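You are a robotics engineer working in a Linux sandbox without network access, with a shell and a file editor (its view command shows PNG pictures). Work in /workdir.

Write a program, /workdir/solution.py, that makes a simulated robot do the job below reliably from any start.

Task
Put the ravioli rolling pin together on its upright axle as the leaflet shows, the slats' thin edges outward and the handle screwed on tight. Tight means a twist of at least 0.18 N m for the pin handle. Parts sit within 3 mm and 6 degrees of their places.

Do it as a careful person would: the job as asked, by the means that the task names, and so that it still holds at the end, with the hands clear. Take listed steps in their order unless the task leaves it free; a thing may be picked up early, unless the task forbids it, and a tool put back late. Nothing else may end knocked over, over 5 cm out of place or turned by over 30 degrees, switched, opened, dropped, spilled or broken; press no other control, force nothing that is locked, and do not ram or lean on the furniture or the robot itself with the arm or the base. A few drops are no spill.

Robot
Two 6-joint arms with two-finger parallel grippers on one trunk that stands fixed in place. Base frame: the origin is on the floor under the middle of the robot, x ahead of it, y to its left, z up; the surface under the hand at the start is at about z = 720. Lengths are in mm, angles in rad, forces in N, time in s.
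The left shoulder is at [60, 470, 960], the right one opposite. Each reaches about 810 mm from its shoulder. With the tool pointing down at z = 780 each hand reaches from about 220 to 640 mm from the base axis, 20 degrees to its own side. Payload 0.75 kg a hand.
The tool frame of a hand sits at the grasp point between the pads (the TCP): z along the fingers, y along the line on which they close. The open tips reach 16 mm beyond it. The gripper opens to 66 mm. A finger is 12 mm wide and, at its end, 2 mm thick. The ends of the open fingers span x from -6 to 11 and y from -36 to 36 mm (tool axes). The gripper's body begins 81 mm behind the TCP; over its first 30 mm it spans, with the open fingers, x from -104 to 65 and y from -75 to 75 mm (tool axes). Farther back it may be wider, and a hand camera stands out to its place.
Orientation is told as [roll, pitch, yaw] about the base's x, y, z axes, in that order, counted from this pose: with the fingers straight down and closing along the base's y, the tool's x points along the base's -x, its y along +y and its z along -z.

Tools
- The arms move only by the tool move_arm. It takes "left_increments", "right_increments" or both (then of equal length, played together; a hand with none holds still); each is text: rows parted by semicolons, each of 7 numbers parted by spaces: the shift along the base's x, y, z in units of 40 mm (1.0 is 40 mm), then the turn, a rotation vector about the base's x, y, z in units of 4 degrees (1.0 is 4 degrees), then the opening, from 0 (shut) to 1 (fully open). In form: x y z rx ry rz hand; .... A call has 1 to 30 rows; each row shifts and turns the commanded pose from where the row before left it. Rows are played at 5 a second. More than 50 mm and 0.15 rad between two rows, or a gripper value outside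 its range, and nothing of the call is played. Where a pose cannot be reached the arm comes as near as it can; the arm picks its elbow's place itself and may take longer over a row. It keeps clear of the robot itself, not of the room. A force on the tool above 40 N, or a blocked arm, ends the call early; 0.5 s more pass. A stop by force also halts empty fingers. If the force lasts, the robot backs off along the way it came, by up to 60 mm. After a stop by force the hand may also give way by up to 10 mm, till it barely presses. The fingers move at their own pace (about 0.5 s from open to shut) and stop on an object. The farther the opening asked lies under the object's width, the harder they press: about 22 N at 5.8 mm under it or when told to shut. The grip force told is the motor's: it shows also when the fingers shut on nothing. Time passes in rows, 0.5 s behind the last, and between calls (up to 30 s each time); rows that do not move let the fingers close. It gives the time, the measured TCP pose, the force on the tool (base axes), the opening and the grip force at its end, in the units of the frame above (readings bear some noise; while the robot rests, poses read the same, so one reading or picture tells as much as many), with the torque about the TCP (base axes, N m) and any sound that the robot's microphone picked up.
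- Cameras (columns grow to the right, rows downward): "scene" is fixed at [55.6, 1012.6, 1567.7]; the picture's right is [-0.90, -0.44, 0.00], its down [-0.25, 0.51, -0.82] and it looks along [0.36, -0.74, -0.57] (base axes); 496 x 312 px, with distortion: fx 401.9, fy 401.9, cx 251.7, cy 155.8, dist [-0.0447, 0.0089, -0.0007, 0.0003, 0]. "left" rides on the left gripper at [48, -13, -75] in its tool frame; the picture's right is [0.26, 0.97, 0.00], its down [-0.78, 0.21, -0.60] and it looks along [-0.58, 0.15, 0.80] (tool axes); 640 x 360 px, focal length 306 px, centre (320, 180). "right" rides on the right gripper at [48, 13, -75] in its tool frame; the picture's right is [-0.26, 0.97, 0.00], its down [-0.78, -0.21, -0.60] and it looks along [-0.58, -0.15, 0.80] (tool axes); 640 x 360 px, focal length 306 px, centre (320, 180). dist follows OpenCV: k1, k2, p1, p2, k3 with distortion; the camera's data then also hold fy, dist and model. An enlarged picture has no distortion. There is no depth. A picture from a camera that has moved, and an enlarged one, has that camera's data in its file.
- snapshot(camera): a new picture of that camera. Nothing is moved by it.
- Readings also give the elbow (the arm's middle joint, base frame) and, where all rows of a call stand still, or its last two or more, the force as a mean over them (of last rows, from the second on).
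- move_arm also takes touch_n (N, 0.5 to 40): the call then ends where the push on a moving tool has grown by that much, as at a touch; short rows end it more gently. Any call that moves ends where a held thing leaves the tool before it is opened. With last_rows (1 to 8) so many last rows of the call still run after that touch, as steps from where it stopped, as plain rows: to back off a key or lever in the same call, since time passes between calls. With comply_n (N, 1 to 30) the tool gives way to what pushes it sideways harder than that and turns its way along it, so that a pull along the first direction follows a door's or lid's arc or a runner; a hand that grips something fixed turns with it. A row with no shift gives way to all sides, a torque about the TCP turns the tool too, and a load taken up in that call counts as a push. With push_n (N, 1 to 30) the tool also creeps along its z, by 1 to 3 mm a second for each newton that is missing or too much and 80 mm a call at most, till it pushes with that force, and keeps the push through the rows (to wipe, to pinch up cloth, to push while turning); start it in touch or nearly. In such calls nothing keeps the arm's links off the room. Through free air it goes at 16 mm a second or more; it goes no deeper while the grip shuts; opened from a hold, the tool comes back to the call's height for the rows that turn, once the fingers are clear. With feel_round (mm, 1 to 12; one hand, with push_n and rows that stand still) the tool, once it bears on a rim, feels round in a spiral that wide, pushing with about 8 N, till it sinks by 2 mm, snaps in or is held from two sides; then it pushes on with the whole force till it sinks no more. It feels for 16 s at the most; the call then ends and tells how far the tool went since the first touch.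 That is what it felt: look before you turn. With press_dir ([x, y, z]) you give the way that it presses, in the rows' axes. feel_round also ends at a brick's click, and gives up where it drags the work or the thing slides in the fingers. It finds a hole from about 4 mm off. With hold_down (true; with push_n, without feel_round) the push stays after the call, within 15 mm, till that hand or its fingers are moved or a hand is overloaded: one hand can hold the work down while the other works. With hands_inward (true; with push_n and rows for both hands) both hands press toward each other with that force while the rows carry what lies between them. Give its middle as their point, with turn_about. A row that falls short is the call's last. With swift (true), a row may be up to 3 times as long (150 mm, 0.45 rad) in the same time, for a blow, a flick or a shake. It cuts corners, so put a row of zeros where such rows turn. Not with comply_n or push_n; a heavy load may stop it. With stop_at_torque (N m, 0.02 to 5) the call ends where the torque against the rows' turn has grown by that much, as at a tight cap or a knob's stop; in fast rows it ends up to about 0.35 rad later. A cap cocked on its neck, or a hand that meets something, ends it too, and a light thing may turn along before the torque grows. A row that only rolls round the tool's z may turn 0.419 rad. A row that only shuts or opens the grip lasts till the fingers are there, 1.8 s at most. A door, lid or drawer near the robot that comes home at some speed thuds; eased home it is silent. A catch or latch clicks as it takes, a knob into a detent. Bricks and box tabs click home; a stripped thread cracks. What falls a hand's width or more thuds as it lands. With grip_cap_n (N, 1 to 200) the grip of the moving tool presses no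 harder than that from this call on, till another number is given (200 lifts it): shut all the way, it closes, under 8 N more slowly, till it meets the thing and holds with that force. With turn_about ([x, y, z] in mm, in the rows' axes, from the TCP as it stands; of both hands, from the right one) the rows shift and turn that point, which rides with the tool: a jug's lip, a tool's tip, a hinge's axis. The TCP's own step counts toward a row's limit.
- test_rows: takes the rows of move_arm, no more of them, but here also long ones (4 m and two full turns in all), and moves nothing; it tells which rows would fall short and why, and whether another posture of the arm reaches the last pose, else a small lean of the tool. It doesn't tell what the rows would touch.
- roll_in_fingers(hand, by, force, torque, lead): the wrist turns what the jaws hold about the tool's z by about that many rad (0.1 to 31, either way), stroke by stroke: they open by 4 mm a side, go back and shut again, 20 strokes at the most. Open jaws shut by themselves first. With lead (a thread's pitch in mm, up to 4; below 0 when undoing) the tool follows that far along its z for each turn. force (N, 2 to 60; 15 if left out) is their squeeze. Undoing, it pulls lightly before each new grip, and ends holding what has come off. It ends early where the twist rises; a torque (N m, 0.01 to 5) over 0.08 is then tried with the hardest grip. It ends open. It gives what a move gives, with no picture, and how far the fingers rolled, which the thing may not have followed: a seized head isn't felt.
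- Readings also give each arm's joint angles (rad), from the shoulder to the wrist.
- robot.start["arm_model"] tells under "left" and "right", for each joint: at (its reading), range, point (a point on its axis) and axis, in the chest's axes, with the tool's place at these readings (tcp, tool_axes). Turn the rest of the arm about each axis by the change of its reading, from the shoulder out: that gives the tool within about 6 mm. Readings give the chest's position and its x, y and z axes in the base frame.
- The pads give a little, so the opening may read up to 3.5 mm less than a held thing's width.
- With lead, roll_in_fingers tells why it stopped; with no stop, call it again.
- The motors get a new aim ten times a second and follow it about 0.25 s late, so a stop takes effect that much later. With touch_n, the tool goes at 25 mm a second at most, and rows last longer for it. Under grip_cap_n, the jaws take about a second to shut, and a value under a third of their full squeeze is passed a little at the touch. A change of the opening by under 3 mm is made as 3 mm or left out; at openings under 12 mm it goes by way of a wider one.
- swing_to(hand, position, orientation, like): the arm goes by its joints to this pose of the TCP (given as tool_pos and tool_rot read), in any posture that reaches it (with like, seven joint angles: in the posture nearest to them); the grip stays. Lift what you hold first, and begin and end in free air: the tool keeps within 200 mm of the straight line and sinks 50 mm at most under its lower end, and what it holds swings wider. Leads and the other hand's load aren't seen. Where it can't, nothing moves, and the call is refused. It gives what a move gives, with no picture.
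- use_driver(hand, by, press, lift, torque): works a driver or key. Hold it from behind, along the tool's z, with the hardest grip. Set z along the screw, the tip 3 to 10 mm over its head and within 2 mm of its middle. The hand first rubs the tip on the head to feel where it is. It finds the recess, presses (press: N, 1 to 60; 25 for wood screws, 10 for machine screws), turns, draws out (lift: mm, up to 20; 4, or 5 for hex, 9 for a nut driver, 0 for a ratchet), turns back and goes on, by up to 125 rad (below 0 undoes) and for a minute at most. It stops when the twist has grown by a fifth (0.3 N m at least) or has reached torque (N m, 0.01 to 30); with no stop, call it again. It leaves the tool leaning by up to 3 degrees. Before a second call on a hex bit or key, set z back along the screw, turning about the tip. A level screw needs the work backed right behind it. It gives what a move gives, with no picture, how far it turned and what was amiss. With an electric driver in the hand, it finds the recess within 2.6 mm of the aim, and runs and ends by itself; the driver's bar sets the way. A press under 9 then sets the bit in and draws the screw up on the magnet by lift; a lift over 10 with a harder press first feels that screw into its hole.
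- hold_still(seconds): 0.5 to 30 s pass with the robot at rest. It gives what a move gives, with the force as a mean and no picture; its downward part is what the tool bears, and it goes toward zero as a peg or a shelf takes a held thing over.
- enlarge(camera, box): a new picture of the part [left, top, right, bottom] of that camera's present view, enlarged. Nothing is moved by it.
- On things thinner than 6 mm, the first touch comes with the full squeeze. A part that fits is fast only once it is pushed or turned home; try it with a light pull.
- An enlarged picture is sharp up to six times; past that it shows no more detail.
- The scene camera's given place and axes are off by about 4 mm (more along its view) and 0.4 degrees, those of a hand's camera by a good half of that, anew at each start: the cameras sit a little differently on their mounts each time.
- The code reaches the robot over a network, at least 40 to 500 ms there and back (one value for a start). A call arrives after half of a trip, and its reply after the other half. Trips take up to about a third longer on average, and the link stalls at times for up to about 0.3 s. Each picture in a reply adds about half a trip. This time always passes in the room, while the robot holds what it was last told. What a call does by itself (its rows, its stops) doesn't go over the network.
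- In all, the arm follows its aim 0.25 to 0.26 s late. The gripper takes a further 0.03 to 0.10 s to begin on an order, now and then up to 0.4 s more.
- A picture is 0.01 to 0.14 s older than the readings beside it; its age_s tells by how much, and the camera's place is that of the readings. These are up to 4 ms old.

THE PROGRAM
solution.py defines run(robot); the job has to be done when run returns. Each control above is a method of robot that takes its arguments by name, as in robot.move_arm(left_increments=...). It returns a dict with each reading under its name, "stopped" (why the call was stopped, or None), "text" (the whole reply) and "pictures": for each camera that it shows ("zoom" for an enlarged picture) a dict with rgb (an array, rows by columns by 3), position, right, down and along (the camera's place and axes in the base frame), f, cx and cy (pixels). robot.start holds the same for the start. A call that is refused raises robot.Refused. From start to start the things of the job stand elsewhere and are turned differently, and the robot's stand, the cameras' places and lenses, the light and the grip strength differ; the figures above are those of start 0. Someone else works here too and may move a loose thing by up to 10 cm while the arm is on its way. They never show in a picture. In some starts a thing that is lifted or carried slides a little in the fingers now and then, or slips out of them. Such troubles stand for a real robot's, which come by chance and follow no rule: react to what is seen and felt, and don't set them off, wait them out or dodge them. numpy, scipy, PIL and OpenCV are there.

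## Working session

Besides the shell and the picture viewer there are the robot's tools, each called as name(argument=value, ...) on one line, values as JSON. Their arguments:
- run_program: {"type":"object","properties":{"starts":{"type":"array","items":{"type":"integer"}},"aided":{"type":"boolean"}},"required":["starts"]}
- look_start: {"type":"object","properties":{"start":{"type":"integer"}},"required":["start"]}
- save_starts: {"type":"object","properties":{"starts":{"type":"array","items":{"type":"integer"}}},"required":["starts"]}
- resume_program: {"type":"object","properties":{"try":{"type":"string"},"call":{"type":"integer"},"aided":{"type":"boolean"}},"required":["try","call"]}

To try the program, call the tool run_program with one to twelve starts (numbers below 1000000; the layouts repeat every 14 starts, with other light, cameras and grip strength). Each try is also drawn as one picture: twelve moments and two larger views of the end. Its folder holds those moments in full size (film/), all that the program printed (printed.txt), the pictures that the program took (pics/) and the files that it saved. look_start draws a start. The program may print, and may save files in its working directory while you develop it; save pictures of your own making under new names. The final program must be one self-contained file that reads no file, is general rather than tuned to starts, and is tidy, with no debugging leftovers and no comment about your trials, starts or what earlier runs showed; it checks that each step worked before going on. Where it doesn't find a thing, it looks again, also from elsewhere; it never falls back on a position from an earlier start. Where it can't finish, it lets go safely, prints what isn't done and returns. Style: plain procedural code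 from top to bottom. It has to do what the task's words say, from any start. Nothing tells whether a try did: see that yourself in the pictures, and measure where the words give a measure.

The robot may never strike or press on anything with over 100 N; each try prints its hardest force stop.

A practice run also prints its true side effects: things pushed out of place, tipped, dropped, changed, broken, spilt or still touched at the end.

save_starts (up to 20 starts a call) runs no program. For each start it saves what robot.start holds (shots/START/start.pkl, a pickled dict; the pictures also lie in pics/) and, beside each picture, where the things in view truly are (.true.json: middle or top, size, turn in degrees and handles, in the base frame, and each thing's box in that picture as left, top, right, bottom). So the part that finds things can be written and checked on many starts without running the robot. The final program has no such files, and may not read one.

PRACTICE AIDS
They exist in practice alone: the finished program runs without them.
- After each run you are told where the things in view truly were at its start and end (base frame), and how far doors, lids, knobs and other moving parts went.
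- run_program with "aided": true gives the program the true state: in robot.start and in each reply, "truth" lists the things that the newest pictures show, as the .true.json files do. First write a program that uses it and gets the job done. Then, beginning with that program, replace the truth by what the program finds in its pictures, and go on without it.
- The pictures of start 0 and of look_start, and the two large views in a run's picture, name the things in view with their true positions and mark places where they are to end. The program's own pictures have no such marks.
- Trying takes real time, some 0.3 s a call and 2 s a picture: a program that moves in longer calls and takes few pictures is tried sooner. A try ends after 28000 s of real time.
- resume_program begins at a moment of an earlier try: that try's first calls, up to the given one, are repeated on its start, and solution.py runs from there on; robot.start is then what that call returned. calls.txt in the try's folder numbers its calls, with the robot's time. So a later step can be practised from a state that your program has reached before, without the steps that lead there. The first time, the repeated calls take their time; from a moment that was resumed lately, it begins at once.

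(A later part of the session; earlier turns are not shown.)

```bash
cd /workdir && cat dev/p4_arm.py dev/p5_map.py
```

```text
# ---------------------------------------------------------------- the arms' geometry

HANDS = ("left", "right")
UPPER_ARM, FOREARM, WRIST = np.array([60.0, 0.0, 300.0]), 300.0, 199.6
TABLE = 720.0
OPEN = 66.0
ARMS = {}


def forward(hand, joints):
    """Tool poses, and elbows, for joint angles (... x 6)."""
    q, mirror = np.moveaxis(np.asarray(joints, float), -1, 0), ARMS[hand]["mirror"]
    axes = turn(2, mirror * q[0]) @ turn(1, q[1])
    elbow = ARMS[hand]["shoulder"] + axes @ UPPER_ARM
    axes = axes @ turn(1, q[2])
    wrist = elbow + FOREARM * axes[..., 2]
    axes = axes @ turn(2, mirror * q[3]) @ turn(1, q[4]) @ turn(2, mirror * q[5])
    tools = np.zeros(axes.shape[:-2] + (4, 4))
    tools[..., :3, :3], tools[..., :3, 3], tools[..., 3, 3] = axes, wrist + WRIST * axes[..., 2], 1
    return tools, elbow


def postures(hand, tool):
    """Both sets of joint angles that give a tool pose, whatever the joints' limits; none out of reach."""
    mirror, upper = ARMS[hand]["mirror"], np.linalg.norm(UPPER_ARM)
    wrist = tool[:3, 3] - WRIST * tool[:3, 2] - ARMS[hand]["shoulder"]
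    cosine = (wrist @ wrist - upper ** 2 - FOREARM ** 2) / (2 * upper * FOREARM)
    if abs(cosine) >= 1:
        return []
    bend, crank, waist = np.arccos(cosine), np.arctan2(UPPER_ARM[0], UPPER_ARM[2]), np.arctan2(wrist[1], wrist[0])
    raised = np.arctan2(np.hypot(*wrist[:2]), wrist[2]) - np.arctan2(FOREARM * np.sin(bend), upper + FOREARM * cosine)
    rest = (turn(2, waist) @ turn(1, raised + bend)).T @ tool[:3, :3]
    return [np.array([mirror * waist, raised - crank, bend + crank,
                      mirror * np.arctan2(side * rest[1, 2], side * rest[0, 2]),
                      side * np.arccos(np.clip(rest[2, 2], -1, 1)),
                      mirror * np.arctan2(side * rest[2, 1], -side * rest[2, 0])]) for side in (1, -1)]


def nearest_posture(hand, tool, like):
    """The joint angles for a tool pose that follow on from like; None out of reach."""
    options = [like + (q - like + np.pi) % (2 * np.pi) - np.pi for q in postures(hand, tool)]
    return min(options, key=lambda q: abs(q - like).sum(), default=None)


def joint_room(hand, joints):
    """How far the joints are from their limits and from a stretched elbow."""
    limits = ARMS[hand]["limits"]
    return np.minimum(np.minimum(joints - limits[:, 0], limits[:, 1] - joints).min(axis=-1), joints[..., 2] - 0.35)


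def joint_slopes(hand, joints):
    """The nudge of the tool for each joint's turn: 6 x 6."""
    tool = forward(hand, joints)[0]
    return np.array([offset(tool, other) for other in forward(hand, joints + 1e-5 * np.eye(6))[0]]).T / 1e-5


# ---------------------------------------------------------------- keeping clear of things

# Balls (x, y, z, radius) in the tool's axes; a finger's y counts from its pad.
FINGER_BALLS = np.array([(-1, 1, 15, 1), (3.5, 1, 15, 1), (8, 1, 15, 1), (-2, 2, 10.5, 1.7), (8, 2, 10.5, 1.7),
                         (-3.3, 3.5, 4, 2.6), (8.4, 3.5, 4, 2.6), (-5, 5.8, -4, 4), (8, 5.8, -4, 4), (-7, 8.6, -14, 5.7),
                         (8.5, 8.6, -14, 5.7), (-9, 12, -26, 8), (8, 12, -26, 8), (-12, 16, -40, 11), (9, 16, -40, 11),
                         (-13, 20, -58, 13), (20, 20, -56, 13), (0, 20, -72, 14)])
BODY_BALLS = np.array([(x, y, -96, 17) for x in (-12, 12) for y in (-60, -36, -12, 12, 36, 60)]
                      + [(-83, y, -108, 26) for y in (-10, 10)] + [(-45, 0, -125, 18), (35, 0, -100, 14)]
                      + [(53, y, -82, 12) for y in (-14, 14)] + [(0, 0, z, 36) for z in (-130, -165, -200)], float)

# Upright rounded blocks (half x, half y, rounding, bottom, top) in a thing's own axes.
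BLOCKS = {
    "disc": [(0, 0, 29, -4, 4)],
    "collar": [(0, 0, 29, -4, 4)],
    "sleeve": [(0, 0, 14, -20, 20)],
    "handle": [(0, 0, 15, -40, 40)],
    "slat": [(7, 5.5, 0, -76, 76)],
    "holder": [(50, 50, 0, 0, 55)],
    "axle": [(0, 0, 50, 0, 8), (0, 0, 29, 0, 96), (7, 7, 0, 0, 254), (0, 0, 4, 0, 270)],
}


def block_distance(points, block):
    half_x, half_y, rounding, bottom, top = block
    aside = np.hypot(np.maximum(abs(points[..., 0]) - half_x, 0), np.maximum(abs(points[..., 1]) - half_y, 0)) - rounding
    beyond = np.maximum(bottom - points[..., 2], points[..., 2] - top)
    return np.where((aside > 0) & (beyond > 0), np.hypot(aside, beyond), np.maximum(aside, beyond))


def hand_balls(gap):
    fingers = FINGER_BALLS + [0, gap / 2, 0, 0]
    return np.vstack([fingers, fingers * [1, -1, 1, 1], BODY_BALLS])


def arm_balls(hand, joints, balls):
    """Centres (... x n x 3) and radii of the balls that ride on the tool and of the arm's links."""
    tools, elbow = forward(hand, joints)
    riding = balls[:, :3] @ np.swapaxes(tools[..., :3, :3], -1, -2) + tools[..., None, :3, 3]
    wrist = tools[..., :3, 3] - WRIST * tools[..., :3, 2]
    links = [wrist + share * (elbow - wrist) for share in np.linspace(0.12, 1, 7)]
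    return np.concatenate([riding, np.stack(links, axis=-2)], axis=-2), np.r_[balls[:, 3], np.full(7, 38.0)]


def room_distance(points):
    """Distance to the table, the robot's platform and bases, and the leaning leaflet and wall."""
    x, y, z = np.moveaxis(points, -1, 0)
    platform = np.hypot(np.maximum(x - 185, 0), np.maximum(z - 838, 0))
    bases = [block_distance(points - arm["shoulder"], (0, 0, 75, -130, 40)) for arm in ARMS.values()]
    leaflet = np.minimum(np.maximum(0.8 * (715 - x) + 0.6 * (z - TABLE), z - 1000), 900 - x)
    return np.minimum.reduce([z - TABLE, platform, leaflet, *bases])

# ---------------------------------------------------------------- where everything truly is
#
# One Kalman filter holds each arm's errors (joint offsets, a part of them that changes with the
# posture, and the camera's mount) and the pose of each thing. A thing's frame is in the base's
# axes, or in the tool's while a hand holds it.

THINGS = []
LOST = []
FILTER = {"cov": np.zeros((36, 36))}
OFFSET_DOUBT = np.array([15, 18, 18, 35, 25, 50]) * 1e-3
POSTURE_DOUBT = np.array([5, 5, 5, 5, 5, 7]) * 1e-3
HOLDER_SOCKETS = fourfold([(28, 28)])


def doubts(shift, angle):
    return np.diag(np.r_[np.broadcast_to(shift, 3), np.broadcast_to(angle, 3)] ** 2)


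def adjoint(frame):
    """Turns a nudge of a frame into the same motion in the axes that the frame stands in."""
    result = np.kron(np.eye(2), frame[:3, :3])
    result[:3, 3:] = np.cross(frame[:3, 3], frame[:3, :3].T).T
    return result


def read_tool(reply, hand):
    return pose(reply[hand + "_tool_pos"], Rotation.from_euler("xyz", reply[hand + "_tool_rot"]).as_matrix() @ TOOL_DOWN)


def set_up_arms(start):
    THINGS.clear()
    FILTER["cov"] = np.zeros((36, 36))
    for number, hand in enumerate(HANDS):
        model = start["arm_model"][hand]
        joints = np.delete(model["at"], 2)
        ARMS[hand] = {
            "shoulder": np.add(model["point"][1], start["chest position"]), "mirror": np.sign(model["axis"][0][2]),
            "limits": np.delete(model["range"], 2, axis=0), "joints": joints, "command": None, "learnt": np.zeros((2, 6)),
            "read": read_tool(start, hand), "gap": start[hand + "_finger_gap"], "opening": OPEN,
            "errors": np.zeros(18), "at": 18 * number, "grey": 0.0, "table": np.ones(3)}
        ARMS[hand]["mount"] = inverse(read_tool(start, hand)) @ prepare(start["pictures"][hand])["read"]
        span = slice(18 * number, 18 * number + 18)
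        FILTER["cov"][span, span] = np.diag(np.r_[OFFSET_DOUBT, POSTURE_DOUBT, [2.5] * 3, [0.004] * 3] ** 2)


def note_joints(hand, joints):
    """Take in new joint readings: the farther a joint went, the less its error is known."""
    arm, cov = ARMS[hand], FILTER["cov"]
    travel = abs(joints - arm["joints"])
    kept, span = np.exp(-travel / 2), np.arange(6, 12) + arm["at"]
    cov[span] *= kept[:, None]
    cov[:, span] *= kept
    cov[span, span] += (1 - kept ** 2) * POSTURE_DOUBT ** 2 + np.minimum(travel, 5e-4) ** 2
    arm["errors"][6:12] *= kept
    arm["joints"] = joints


def take_in(reply):
    """Note a reply's finger gaps and joint angles; the tool's pose sharpens the coarse angles."""
    weights = 1 / np.repeat([0.3, 0.001], 3)
    for hand, arm in ARMS.items():
        tool, arm["gap"] = read_tool(reply, hand), reply[hand + "_finger_gap"]
        if np.linalg.norm(offset(arm["read"], tool) * weights) > 0.7:
            joints = np.delete(reply[hand + "_joint angles"], 2)
            slopes = joint_slopes(hand, joints) * weights[:, None]
            miss = offset(forward(hand, joints)[0], tool) * weights
            note_joints(hand, joints + np.linalg.solve(slopes.T @ slopes + np.eye(6) / 6e-4 ** 2, slopes.T @ miss))
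            arm["read"] = tool


def joint_errors(hand):
    return ARMS[hand]["errors"][:6] + ARMS[hand]["errors"][6:12]


def true_joints(hand):
    return ARMS[hand]["joints"] + joint_errors(hand)


def tool_pose(hand):
    return forward(hand, true_joints(hand))[0]


def camera_in_tool(hand):
    return nudge(ARMS[hand]["mount"], ARMS[hand]["errors"][12:])


def camera_pose(hand):
    return tool_pose(hand) @ camera_in_tool(hand)


def thing_pose(thing):
    return tool_pose(thing["hand"]) @ thing["frame"] if thing["hand"] else thing["frame"]


def tool_motion(hand):
    """How the tool moves (base axes) with each entry of the filter; nothing for no hand."""
    motion = np.zeros((6, len(FILTER["cov"])))
    if hand:
        at = ARMS[hand]["at"]
        motion[:, at:at + 12] = np.tile(adjoint(tool_pose(hand)) @ joint_slopes(hand, true_joints(hand)), 2)
    return motion


def camera_motion(hand):
    motion = tool_motion(hand)
    motion[:, ARMS[hand]["at"] + 12:ARMS[hand]["at"] + 18] = adjoint(camera_pose(hand))
    return motion


def thing_motion(thing):
    motion = tool_motion(thing["hand"])
    if "at" in thing:
        motion[:, thing["at"]:thing["at"] + 6] = adjoint(thing_pose(thing))
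    return motion


def seen_from(hand, thing):
    """A thing's pose in a hand camera's axes, and how it is nudged by the filter's entries."""
    frame = thing_pose(thing)
    return inverse(camera_pose(hand)) @ frame, adjoint(inverse(frame)) @ (thing_motion(thing) - camera_motion(hand))


def fuse(hand, thing, fit):
    """Correct the filter by a shape that was fitted to a picture of this hand's camera."""
    sight = inverse(fit["frame"])[:3, 3]
    floor = doubts(0.03 + 3e-4 * np.linalg.norm(sight), 0.004)
    floor[:3, :3] += np.outer(sight, sight) * 0.004 ** 2
    soften = np.linalg.inv(np.eye(6) + fit["information"] @ floor)
    information, pull, cov = soften @ fit["information"], soften @ fit["pull"], FILTER["cov"]
    done = np.zeros(len(cov))
    for _ in range(3):
        frame, slopes = seen_from(hand, thing)
        gain = cov @ slopes.T @ np.linalg.inv(np.eye(6) + information @ slopes @ cov @ slopes.T)
        step = gain @ (information @ (offset(frame, fit["frame"]) + slopes @ done) + pull) - done
        for arm in ARMS.values():
            arm["errors"] += step[arm["at"]:arm["at"] + 18]
        for other in THINGS:
            other["frame"] = nudge(other["frame"], step[other["at"]:other["at"] + 6])
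        done += step
    cov = cov - gain @ information @ slopes @ cov
    FILTER["cov"] = (cov + cov.T) / 2


def put(thing, frame, doubt, hand=None, follows=None):
    """Set a thing's pose (base axes) and its holder; follows is the motion that it shares."""
    if "at" not in thing:
        thing["at"] = len(FILTER["cov"])
        FILTER["cov"] = np.pad(FILTER["cov"], (0, 6))
        THINGS.append(thing)
    cov, span = FILTER["cov"], slice(thing["at"], thing["at"] + 6)
    slopes = np.zeros((6, len(cov)))
    if follows is not None:
        slopes[:, :follows.shape[1]] = adjoint(inverse(frame)) @ (follows - tool_motion(hand)[:, :follows.shape[1]])
    shared, own = slopes @ cov, slopes @ cov @ slopes.T + doubt
    cov[span], cov[:, span] = shared, shared.T
    cov[span, span] = own
    thing.update(hand=hand, frame=inverse(tool_pose(hand)) @ frame if hand else frame, missed=0)


def loosen(thing, doubt):
    FILTER["cov"][thing["at"]:thing["at"] + 6, thing["at"]:thing["at"] + 6] += doubt


def forget(thing):
    """Give a thing up, and note where the search for it should begin."""
    LOST.append(np.clip(thing_pose(thing)[:2, 3], [260, -550], [640, 550]))
    THINGS[:] = [other for other in THINGS if other is not thing]


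def things_of(kind, state=None):
    return [thing for thing in THINGS if thing["kind"] == kind and state in (None, thing["state"])]


def table_doubt(frame, shift, angle):
    """The covariance of a thing that rests on the table: it may slide and turn about the vertical."""
    back = np.kron(np.eye(2), frame[:3, :3].T)
    return back @ doubts([shift, shift, 0.3], [0.004, 0.004, angle]) @ back.T


# ---------------------------------------------------------------- looking

WANTED = {"axle": 1, "holder": 1, "disc": 4, "collar": 1, "sleeve": 3, "handle": 1, "slat": 4}
DARK = ("collar", "handle")
LYING = turn(1, np.pi / 2)
# Ways to rest on the table: kind, height, axes, and the turn after which it looks the same.
RESTS = [("axle", 0, np.eye(3), np.pi / 2), ("holder", 0, np.eye(3), np.pi / 2), ("disc", 4, np.eye(3), np.pi / 2),
         ("collar", 4, np.eye(3), 0), ("handle", 13.9, turn(1, np.radians(91.5)), 2 * np.pi), ("sleeve", 20, np.eye(3), 0),
         ("sleeve", 14, LYING, np.pi), ("handle", 40, np.eye(3), 0), ("slat", 3.6, LYING @ turn(2, np.radians(76)), 2 * np.pi)]


def blockers_for(hand, thing=None):
    """The shapes that may hide a thing from a hand's camera, with their poses in its axes."""
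    camera = inverse(camera_pose(hand))
    result = [(FINGERS[side], camera @ nudge(tool_pose(other), [0, side * ARMS[other]["gap"] / 2, 0, 0, 0, 0]))
              for other in HANDS for side in (1, -1)]
    return result + [(SHAPES[other["kind"]], camera @ thing_pose(other)) for other in THINGS if other is not thing]


def silhouette(view, shape, frame, grow=0):
    mask = np.zeros(view["level"].shape, np.uint8)
    corners = carry(frame, shape["faces"][:, :3])
    for triangle in np.round(project(view, corners[corners[..., 2].min(axis=1) > 3]).clip(-2e4, 2e4)).astype(np.int32):
        cv2.fillConvexPoly(mask, triangle, 1)
    return cv2.dilate(mask, np.ones((2 * grow + 1, 2 * grow + 1), np.uint8)) > 0


def table_points(hand, view, pixels, height=0):
    """Where the rays through pixels meet the level that lies so high over the table."""
    camera = camera_pose(hand)
    rays = np.insert((pixels - view["centre"]) / view["f"], 2, 1, axis=-1) @ camera[:3, :3].T
    return camera[:3, 3] + rays * ((TABLE + height - camera[2, 3]) / np.minimum(rays[..., 2:], -1e-3))


def on_table(points):
    return (points[..., 0] > 195) & (points[..., 0] < 730) & (abs(points[..., 1]) < 640)


def all_pixels(view):
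    return np.stack(np.meshgrid(np.arange(view["size"][0]), np.arange(view["size"][1])), axis=-1)


def take_picture(robot, hand, point=None, radius=0):
    """A hand camera's whole view, or enlarged so that a ball round a point fills it."""
    arm = ARMS[hand]
    if point is None:
        view = prepare(robot.snapshot(camera=hand)["pictures"][hand])
        bare = on_table(table_points(hand, view, all_pixels(view))) & (view["level"] > 0.25)
        if bare.mean() > 0.15:
            arm["grey"] = np.percentile(view["warmth"][bare], 40)
            arm["table"] = np.median(view["rgb"][bare & (abs(view["warmth"] - arm["grey"]) < 0.03)], axis=0)
    else:
        lens = prepare(robot.start["pictures"][hand])
        centre = carry(inverse(camera_pose(hand)), point)
        half = np.clip(lens["f"] * radius / max(centre[2], 1) / lens["size"][1], 1 / 12, 1 / 2) * lens["size"]
        middle = np.clip(project(lens, centre), half, lens["size"] - half)
        box = np.round(np.r_[middle - half, middle + half]).astype(int)
        view = prepare(robot.enlarge(camera=hand, box=box.tolist())["pictures"]["zoom"])
    view["grey"] = arm["grey"]
    return view


def observe(hand, view, thing):
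    """Fit a thing to a view and take that in. True if found, False if missing, None if out of sight."""
    guess, slopes = seen_from(hand, thing)
    spread = slopes @ FILTER["cov"] @ slopes.T + doubts(0.15, 0.004)
    blockers = blockers_for(hand, thing)
    for _ in range(2):
        fit = fit_shape(view, SHAPES[thing["kind"]], guess, spread, blockers)
        if fit is None:
            return None
        miss = offset(guess, fit["frame"])
        if fit["share"] > 0.48 and miss @ np.linalg.solve(spread, miss) < 40:
            fuse(hand, thing, fit)
            thing["missed"] = 0
            return True
    thing["missed"] += 2 if fit["share"] < 0.2 and fit["count"] > 120 else 1
    return False


def observe_fingers(hand, view):
    """Find the open fingers' ends, which tells how the camera sits on the gripper."""
    shape = joined(*[moved(FINGER_ENDS[side], pose([0, side * ARMS[hand]["gap"] / 2, 0])) for side in (1, -1)])
    shape["edges"] = shape["edges"][shape["edges"][:, :2, 2].max(axis=1) > 0]
    fingers = {"hand": hand, "frame": np.eye(4)}
    guess, slopes = seen_from(hand, fingers)
    dark = dict(view, warmth=0.4 * (np.median(view["level"]) * 1.3 - view["level"]), grey=0)
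    fit = fit_shape(dark, shape, guess, slopes @ FILTER["cov"] @ slopes.T + doubts(0.1, 0.001))
    if fit and fit["share"] > 0.5:
        fuse(hand, fingers, fit)


def wood_masks(hand, view):
    """Which pixels show light wood, and which dark red wood."""
    red, green, blue = np.moveaxis(view["rgb"] / ARMS[hand]["table"] * ARMS[hand]["table"].mean(), -1, 0)
    wood = ((red - blue) / (red + green + blue + 0.12) > 0.06) & (red > green)
    yellow = green - blue > 0.42 * (red - blue)
    return wood & yellow, wood & ~yellow


def holder_shape():
    return joined(SHAPES["holder"], *[moved(SHAPES["slat"], pose([x, y, 84], turn(2, k * np.pi / 2)))
                                     for k, (x, y) in enumerate(HOLDER_SOCKETS)])


def seeds(hand, view, colour, blob, shape, height, axes, period):
    """Poses on the table near a blob at which a shape's silhouette matches a colour mask best."""
    camera, found = inverse(camera_pose(hand)), []
    middle = (shape["edges"][:, 0].min(axis=0) + shape["edges"][:, 0].max(axis=0)) / 2
    place = table_points(hand, view, np.argwhere(blob).mean(axis=0)[::-1], height + 0.5 * middle[2])
    for yaw in np.arange(0, period - 1e-6, np.pi / 8) if period else [0.0]:
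        frame = pose([place[0], place[1], TABLE + height], turn(2, yaw) @ axes)
        pixel = project(view, carry(camera, frame[:3, 3]))
        centred = dict(view, centre=view["centre"] + view["size"] // 2 - pixel)
        inside = silhouette(centred, shape, camera @ frame)
        band = silhouette(centred, shape, camera @ frame, 3) & ~inside
        if not 0 < inside.sum() < 3 * blob.sum():
            continue
        kernel = (inside / inside.sum() - 0.6 * band / max(band.sum(), 1)).astype(np.float32)
        scores = cv2.filter2D(colour.astype(np.float32), -1, kernel, borderType=cv2.BORDER_CONSTANT)
        scores *= cv2.dilate(blob.astype(np.uint8), np.ones((15, 15), np.uint8))
        best = np.array(np.unravel_index(scores.argmax(), scores.shape))[::-1]
        found.append((scores.max(), pose(table_points(hand, view, best, height), frame[:3, :3])))
    found.sort(key=lambda entry: -entry[0])
    return [frame for score, frame in found[:4] if score > 0.35 and on_table(frame[:3, 3])]


def discover(hand, view):
    """Add the things that a view shows on the table and that are not known yet."""
    light, dark = wood_masks(hand, view)
    region = on_table(table_points(hand, view, all_pixels(view)))
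    for kind, height, axes, period in RESTS:
        colour = light | dark if kind in ("axle", "holder") else dark if kind in DARK else light
        shape = holder_shape() if kind == "holder" and not things_of("slat") else SHAPES[kind]
        while len(things_of(kind)) < WANTED[kind] and (kind != "slat" or things_of("holder")):
            blockers = blockers_for(hand)
            free = ~np.any([silhouette(view, *blocker, 2) for blocker in blockers], axis=0)
            count, labels, stats, _ = cv2.connectedComponentsWithStats(
                cv2.morphologyEx((colour & free & region).astype(np.uint8), cv2.MORPH_CLOSE, np.ones((3, 3), np.uint8)))
            options = []
            for label in [label for label in range(1, count) if stats[label, cv2.CC_STAT_AREA] > 60]:
                for frame in seeds(hand, view, colour & free, labels == label, shape, height, axes, period):
                    guess, slopes = seen_from(hand, {"hand": None, "frame": frame})
                    spread = table_doubt(frame, 10 if kind in ("axle", "holder") else 4, 0.2 if period else 0.01)
                    fit = fit_shape(view, shape, guess, spread + slopes @ FILTER["cov"] @ slopes.T, blockers)
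                    if fit is None or fit["count"] < 0.6 * len(outline(view, shape, fit["frame"])[0]):
                        continue
                    inside = silhouette(view, shape, fit["frame"])
                    cut = inside[[0, -1]].sum() + inside[:, [0, -1]].sum() > 0.6 * np.sqrt(inside.sum())
                    if not cut and fit["share"] > 0.68 and colour[inside & free].sum() > 0.6 * (inside & free).sum():
                        options.append((fit["share"], frame, fit))
            if not options:
                break
            _, frame, fit = max(options, key=lambda option: option[0])
            seen = camera_pose(hand) @ fit["frame"]
            spin = seen[:3, :3] @ axes.T
            frame = pose([*seen[:2, 3], TABLE + height], turn(2, np.arctan2(spin[1, 0] - spin[0, 1], spin[0, 0] + spin[1, 1])) @ axes)
            thing = {"kind": kind, "state": "fixed" if kind in ("axle", "holder") else "loose"}
            put(thing, frame, table_doubt(frame, 60, 0.3 if period else 0.01))
            fuse(hand, thing, fit)
            if shape is not SHAPES[kind]:
                for x, y in HOLDER_SOCKETS:
                    put({"kind": "slat", "state": "stored", "facing": False}, thing["frame"] @ pose([x, y, 84]),
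                        doubts([0.8, 0.8, 0.4], [0.012, 0.012, 0.05]), follows=thing_motion(thing))


def observe_all(hand, view):
    """Check every known thing against a view, the nearest to its middle first."""
    camera = inverse(camera_pose(hand))
    for thing in sorted(THINGS, key=lambda thing: -unit(carry(camera, thing_pose(thing)[:3, 3]))[2]):
        if thing.get("facing", True):
            observe(hand, view, thing)
```

```bash
cd /workdir && cat dev/p6_move.py dev/p7_look.py
```

```text
# ---------------------------------------------------------------- moving the arms

LOAD_BALLS = {
    "disc": np.c_[circle(24, 12), np.zeros(12), np.full(12, 6)],
    "collar": np.c_[circle(24, 12), np.zeros(12), np.full(12, 6)],
    "sleeve": np.array([(0, 0, z, 16) for z in (-8, 8)], float),
    "handle": np.array([(0, 0, z, 16) for z in (-28, -10, 10, 28)], float),
    "slat": np.array([(0, 0, z, 9) for z in range(-70, 71, 14)], float),
}


class Trouble(Exception):
    """A step did not go as it should."""


def other_hand(hand):
    return HANDS[1 - HANDS.index(hand)]


def load_of(hand):
    return next((thing for thing in THINGS if thing["hand"] == hand), None)


def clearance(hand, joints, gap=None, ignore=(), loaded=False):
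    """How far a hand, its arm and, if loaded, what it holds keep from everything, at true joint angles."""
    balls, load, other = hand_balls(ARMS[hand]["gap"] if gap is None else gap), load_of(hand), other_hand(hand)
    if loaded and load:
        riding = LOAD_BALLS[load["kind"]]
        balls = np.vstack([balls, np.c_[carry(load["frame"], riding[:, :3]), riding[:, 3]]])
    centres, radii = arm_balls(hand, joints, balls)
    distance = room_distance(centres)
    for thing in THINGS:
        if thing is not load and not any(thing is spared for spared in ignore):
            inside = carry(inverse(thing_pose(thing)), centres)
            distance = np.minimum.reduce([distance] + [block_distance(inside, block) - 2 for block in BLOCKS[thing["kind"]]])
    theirs, sizes = arm_balls(other, true_joints(other), hand_balls(ARMS[other]["gap"]))
    squares = (centres ** 2).sum(axis=-1)[..., None] + (theirs ** 2).sum(axis=-1) - 2 * centres @ theirs.T
    distance = np.minimum(distance, (np.sqrt(np.maximum(squares, 0)) - sizes).min(axis=-1) - 15)
    slack = np.where(radii > 10, 4, 0)
    return (distance - radii - slack).min(axis=-1)


def leads(hand, joints):
    """How far the command must lie from these joint angles to move each joint down (row 0) or up (row 1).

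    Gravity makes the soft joints sag, and friction holds them until the command is some way ahead.
    """
    heights = forward(hand, np.vstack([joints, joints + 1e-4 * np.eye(6)]))[0][:, 2] @ [0, 0, -110, 1]
    levers = (heights[1:] - heights[0]) / 1e-4
    sag = levers * np.array([0, 4.6, 2.6, 10, 7, 0]) * 1e-5
    play = np.array([4, 1, 6.5, 3, 2, 3]) * 1e-3 + abs(levers) * np.array([0, 2, 0, 0, 0, 0]) * 1e-5
    return np.array([sag - play, sag + play]) + ARMS[hand]["learnt"]


def commands_along(hand, path):
    """Commands that take the joints along a path of true angles, and the way each joint goes last."""
    arm, commands = ARMS[hand], []
    place, went = arm["joints"], np.zeros(6)
    lead = np.zeros(6) if arm["command"] is None else arm["command"] - place
    for joints in np.asarray(path) - joint_errors(hand):
        moving = abs(joints - place) > 4e-4
        went = np.where(moving, np.sign(joints - place), went)
        lead = np.where(moving, np.where(went > 0, *leads(hand, joints)[::-1]), lead)
        place = np.where(moving, joints, place)
        commands.append(place + lead)
    return np.array(commands), went


def check_load(hand):
    load = load_of(hand)
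    if load and ARMS[hand]["opening"] == 0 and ARMS[hand]["gap"] < 0.45 * load["width"]:
        forget(load)
        raise Trouble("the %s slipped out of the fingers" % load["kind"])


def swing(robot, hand, joints):
    """Go to true joint angles by the joints; in two halves where the robot finds no way."""
    command = commands_along(hand, [joints])[0][0]
    tool = forward(hand, command)[0]
    try:
        reply = robot.swing_to(hand=hand, position=tool[:3, 3].tolist(), like=np.insert(command, 2, 0).tolist(),
                               orientation=Rotation.from_matrix(tool[:3, :3] @ TOOL_DOWN).as_euler("xyz").tolist())
    except robot.Refused as refusal:
        if abs(joints - true_joints(hand)).max() < 0.1:
            raise Trouble("the %s arm can't go on: %s" % (hand, refusal))
        swing(robot, hand, (joints + true_joints(hand)) / 2)
        return swing(robot, hand, joints)
    take_in(reply)
    ARMS[hand]["command"] = None if reply["stopped"] else command
    check_load(hand)
    if reply["stopped"]:
        raise Trouble("the %s arm was stopped: %s" % (hand, reply["stopped"]))


def plan_path(hand, goal):
    """Joint angles to pass on a free way to the goal, or None."""
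    start = true_joints(hand)
    margin = min(20, clearance(hand, np.array([start, goal]), loaded=True).min() - 3)

    def free(first, last):
        path = np.linspace(first, last, int(abs((last - first) * [1, 1, 1, 0.5, 0.5, 0.3]).max() / 0.025) + 3)
        return all(clearance(hand, part, loaded=True).min() > margin for part in (path[1::6], path))

    if free(start, goal):
        return [goal]
    spread = DICE.uniform(0.05, 0.6, (600, 1))
    vias = start + (goal - start) * DICE.uniform(-0.2, 1.2, (600, 1)).clip(0, 1)
    vias += spread * (DICE.normal(size=(600, 6)) * [0.4, 0.4, 0.5, 0.6, 0.6, 0.6] - [0, 0.8, 0, 0, 0, 0])
    vias = vias[(joint_room(hand, vias) > 0.05) & (abs(vias[:, 4]) < 1.7) & (clearance(hand, vias, loaded=True) > margin + 10)]
    reached, reaching = [], []
    for via in vias[np.argsort(np.linalg.norm(vias - start, axis=1) + np.linalg.norm(vias - goal, axis=1))][:200]:
        reached, reaching = reached + [via] * free(start, via), reaching + [via] * free(via, goal)
        pairs = [(via, last) for last in reaching[:-6:-1] if reached and reached[-1] is via]
        pairs += [(first, via) for first in reached[:-6:-1] if reaching and reaching[-1] is via]
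        for first, last in pairs:
            if free(first, last):
                return [first] + [last] * (last is not first) + [goal]
    return None


def travel(robot, hand, goal):
    """Go to true joint angles on a way that keeps clear of everything."""
    path = plan_path(hand, goal)
    if path is None:
        raise Trouble("no free way for the %s arm" % hand)
    for joints in path:
        start = true_joints(hand)
        for share in np.linspace(0, 1, int(abs(joints - start).max() / 0.9) + 2)[1:]:
            swing(robot, hand, start + share * (joints - start))


def follow(hand, joints, tools):
    """The joint angles along tool poses, going on from these, as far as the arm can follow."""
    path = []
    for tool in tools:
        ahead = nearest_posture(hand, tool, joints)
        if ahead is None or joint_room(hand, ahead) < 0.03 or abs(ahead - joints).max() > 0.5:
            break
        joints = ahead
        path.append(joints)
    return np.array(path).reshape(-1, 6)


def straight(start, goal, step):
    """Tool poses on a straight line, at most a step apart."""
    way = offset(start, goal)
    count = int(max(np.linalg.norm(way[:3]), 250 * np.linalg.norm(way[3:])) / step) + 1
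    return [nudge(start, share * way) for share in np.r_[0.3 / count, np.linspace(0, 1, count + 1)[1:]]]


def play(robot, hand, commands):
    """Send joint commands as rows, with the fingers' opening as it is set."""
    arm = ARMS[hand]
    for first in range(0, len(commands), 30):
        tools = forward(hand, np.vstack([arm["command"], commands[first:first + 30]]))[0]
        turns = Rotation.from_matrix(tools[1:, :3, :3] @ tools[:-1, :3, :3].transpose(0, 2, 1)).as_rotvec()
        rows = np.c_[np.diff(tools[:, :3, 3], axis=0) / 40, np.degrees(turns) / 4, np.full(len(turns), arm["opening"] / OPEN)]
        reply = robot.move_arm(**{hand + "_increments": "; ".join(" ".join("%.5f" % value for value in row) for row in rows)})
        take_in(reply)
        arm["command"] = None if reply["stopped"] else commands[first:first + 30][-1]
        check_load(hand)
        if reply["stopped"]:
            raise Trouble("the %s arm was stopped: %s" % (hand, reply["stopped"]))


def trace(robot, hand, tools, touching=False):
    """Lead the tool through true poses. In free air, what is missed at the end teaches the joints' leads."""
    arm = ARMS[hand]
    if arm["command"] is None:
        swing(robot, hand, true_joints(hand))
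    path = follow(hand, true_joints(hand), tools)
    if len(path) < len(tools):
        raise Trouble("the %s arm can't reach" % hand)
    far = abs(path[-1] - true_joints(hand)).max() > 0.04
    commands, went = commands_along(hand, path)
    play(robot, hand, np.vstack([commands, commands[-1]]))
    if not touching:
        shares = np.where(np.array([went < 0, went > 0]), 1, 0.4 * far) * abs(went)
        arm["learnt"] = np.clip(arm["learnt"] + shares * (path[-1] - true_joints(hand)), -0.012, 0.012)


def glide(robot, hand, goal, step=10, touching=False):
    trace(robot, hand, straight(tool_pose(hand), goal, step), touching)


def distance_to(hand, goal, point=(0, 0, 10)):
    """How far a point of the tool is from where it should be; a turn counts over a lever of 60 mm."""
    miss = offset(tool_pose(hand), goal)
    return max(np.linalg.norm(miss[:3] + np.cross(miss[3:], point)), 60 * np.linalg.norm(miss[3:]))


def settle(robot, hand, goal, within, point=(0, 0, 10)):
    for _ in range(8):
        if distance_to(hand, goal, point) < within:
            break
        glide(robot, hand, goal, 6)


def set_fingers(robot, hand, opening):
    arm = ARMS[hand]
    if arm["command"] is None:
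        swing(robot, hand, true_joints(hand))
    arm["opening"] = opening
    play(robot, hand, np.tile(arm["command"], (3, 1)))


def relax(robot, hand):
    """Stop pressing: command the place where the arm is."""
    arm = ARMS[hand]
    if arm["command"] is None:
        swing(robot, hand, true_joints(hand))
    play(robot, hand, np.tile(arm["joints"] + leads(hand, arm["joints"]).mean(axis=0), (2, 1)))

# ---------------------------------------------------------------- finding the parts

PARKED = np.array([0.0, -0.5, 1.5, 0.0, 1.4, 0.0])
SURVEY = [("left", (480, 200), -0.5), ("right", (480, -120), 0.5), ("left", (420, 420), 0.2), ("right", (400, -260), -0.2),
          ("left", (380, 120), -1.2), ("right", (400, 0), 1.2), ("left", (620, 330), 0.0), ("right", (620, -150), 0.3),
          ("left", (300, 330), 2.5), ("right", (300, -150), -2.5), ("left", (640, 120), -0.6), ("left", (560, 540), 0.5),
          ("right", (580, -400), -0.3), ("left", (300, 560), 1.5), ("right", (300, -480), -1.5), ("right", (660, 40), 0.9)]


def park(robot, hand):
    if abs(true_joints(hand) - PARKED).max() > 0.1:
        travel(robot, hand, PARKED)


def sight_is_free(eye, point, spare=25):
    ray = point + np.linspace(spare, np.linalg.norm(eye - point), 25)[:, None] * unit(eye - point)
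    return all(block_distance(carry(inverse(thing_pose(thing)), ray), block).min() > 3
               for thing in THINGS for block in BLOCKS[thing["kind"]])


def go_to_see(robot, hand, point, distance, heading, tilt, spare=25):
    """Bring a hand's camera to look at a point, as nearly as can be toward a heading, tilted from straight down."""
    options, mount = [], inverse(camera_in_tool(hand))
    wanted = tool_axes(heading, tilt, False)[:, 2]
    for spread in np.linspace(0, 0.7, 250):
        along = unit(wanted + spread * DICE.normal(size=3))
        axes = tool_axes(np.arctan2(along[1], along[0]), np.arccos(-along[2]), False) @ turn(2, DICE.uniform(-np.pi, np.pi))
        eye = point - distance * (1 + 0.4 * abs(spread * DICE.normal())) * along
        for joints in postures(hand, pose(eye, axes) @ mount):
            if joint_room(hand, joints) > 0.1 and 0.2 < abs(joints[4]) < 1.7:
                cost = 5 * np.linalg.norm(along - wanted) + 2 * np.linalg.norm(eye - point) / distance
                options.append((cost + 0.25 * np.linalg.norm(joints - true_joints(hand)), joints, eye))
    for _, joints, eye in sorted(options, key=lambda option: option[0]):
        if clearance(hand, joints, loaded=True) > 30 and sight_is_free(eye, point, spare):
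            return travel(robot, hand, joints)
    raise Trouble("the %s camera can't get a view" % hand)


def look(robot, hand):
    """Check all things in a hand camera's view, give up those that are gone, and find those not known."""
    view = take_picture(robot, hand)
    observe_all(hand, view)
    for thing in [thing for thing in THINGS if thing["missed"] > 1 and thing["state"] == "loose"]:
        forget(thing)
    discover(hand, view)
    return view


def look_closely(robot, hand, point, radius, things):
    """Fit some things to an enlarged picture of a ball round a point; tells of each whether it was found."""
    view = take_picture(robot, hand, point, radius)
    return [observe(hand, view, thing) for thing in things]


def missing_kinds():
    return [kind for kind, count in WANTED.items() if len(things_of(kind)) < count]


def survey(robot, least=0):
    """Look over the table until everything is found: where things were lost, then from at least so many other places."""
    near = [(HANDS[int(place[1] < 0)], place, heading) for heading in (0.0, 1.0, -1.0) for place in LOST]
    for number, (hand, place, heading) in enumerate(near + SURVEY):
        if number >= least and not missing_kinds():
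            break
        if ARMS[hand]["opening"] < OPEN and not load_of(hand):
            set_fingers(robot, hand, OPEN)
        if not load_of(other_hand(hand)) and np.hypot(*(tool_pose(other_hand(hand))[:2, 3] - place)) < 350:
            park(robot, other_hand(hand))
        try:
            go_to_see(robot, hand, np.r_[place, TABLE + 30], 380 if number < 6 else 300, heading, 0.45, 150)
        except Trouble:
            continue
        look(robot, hand)
    LOST.clear()
```

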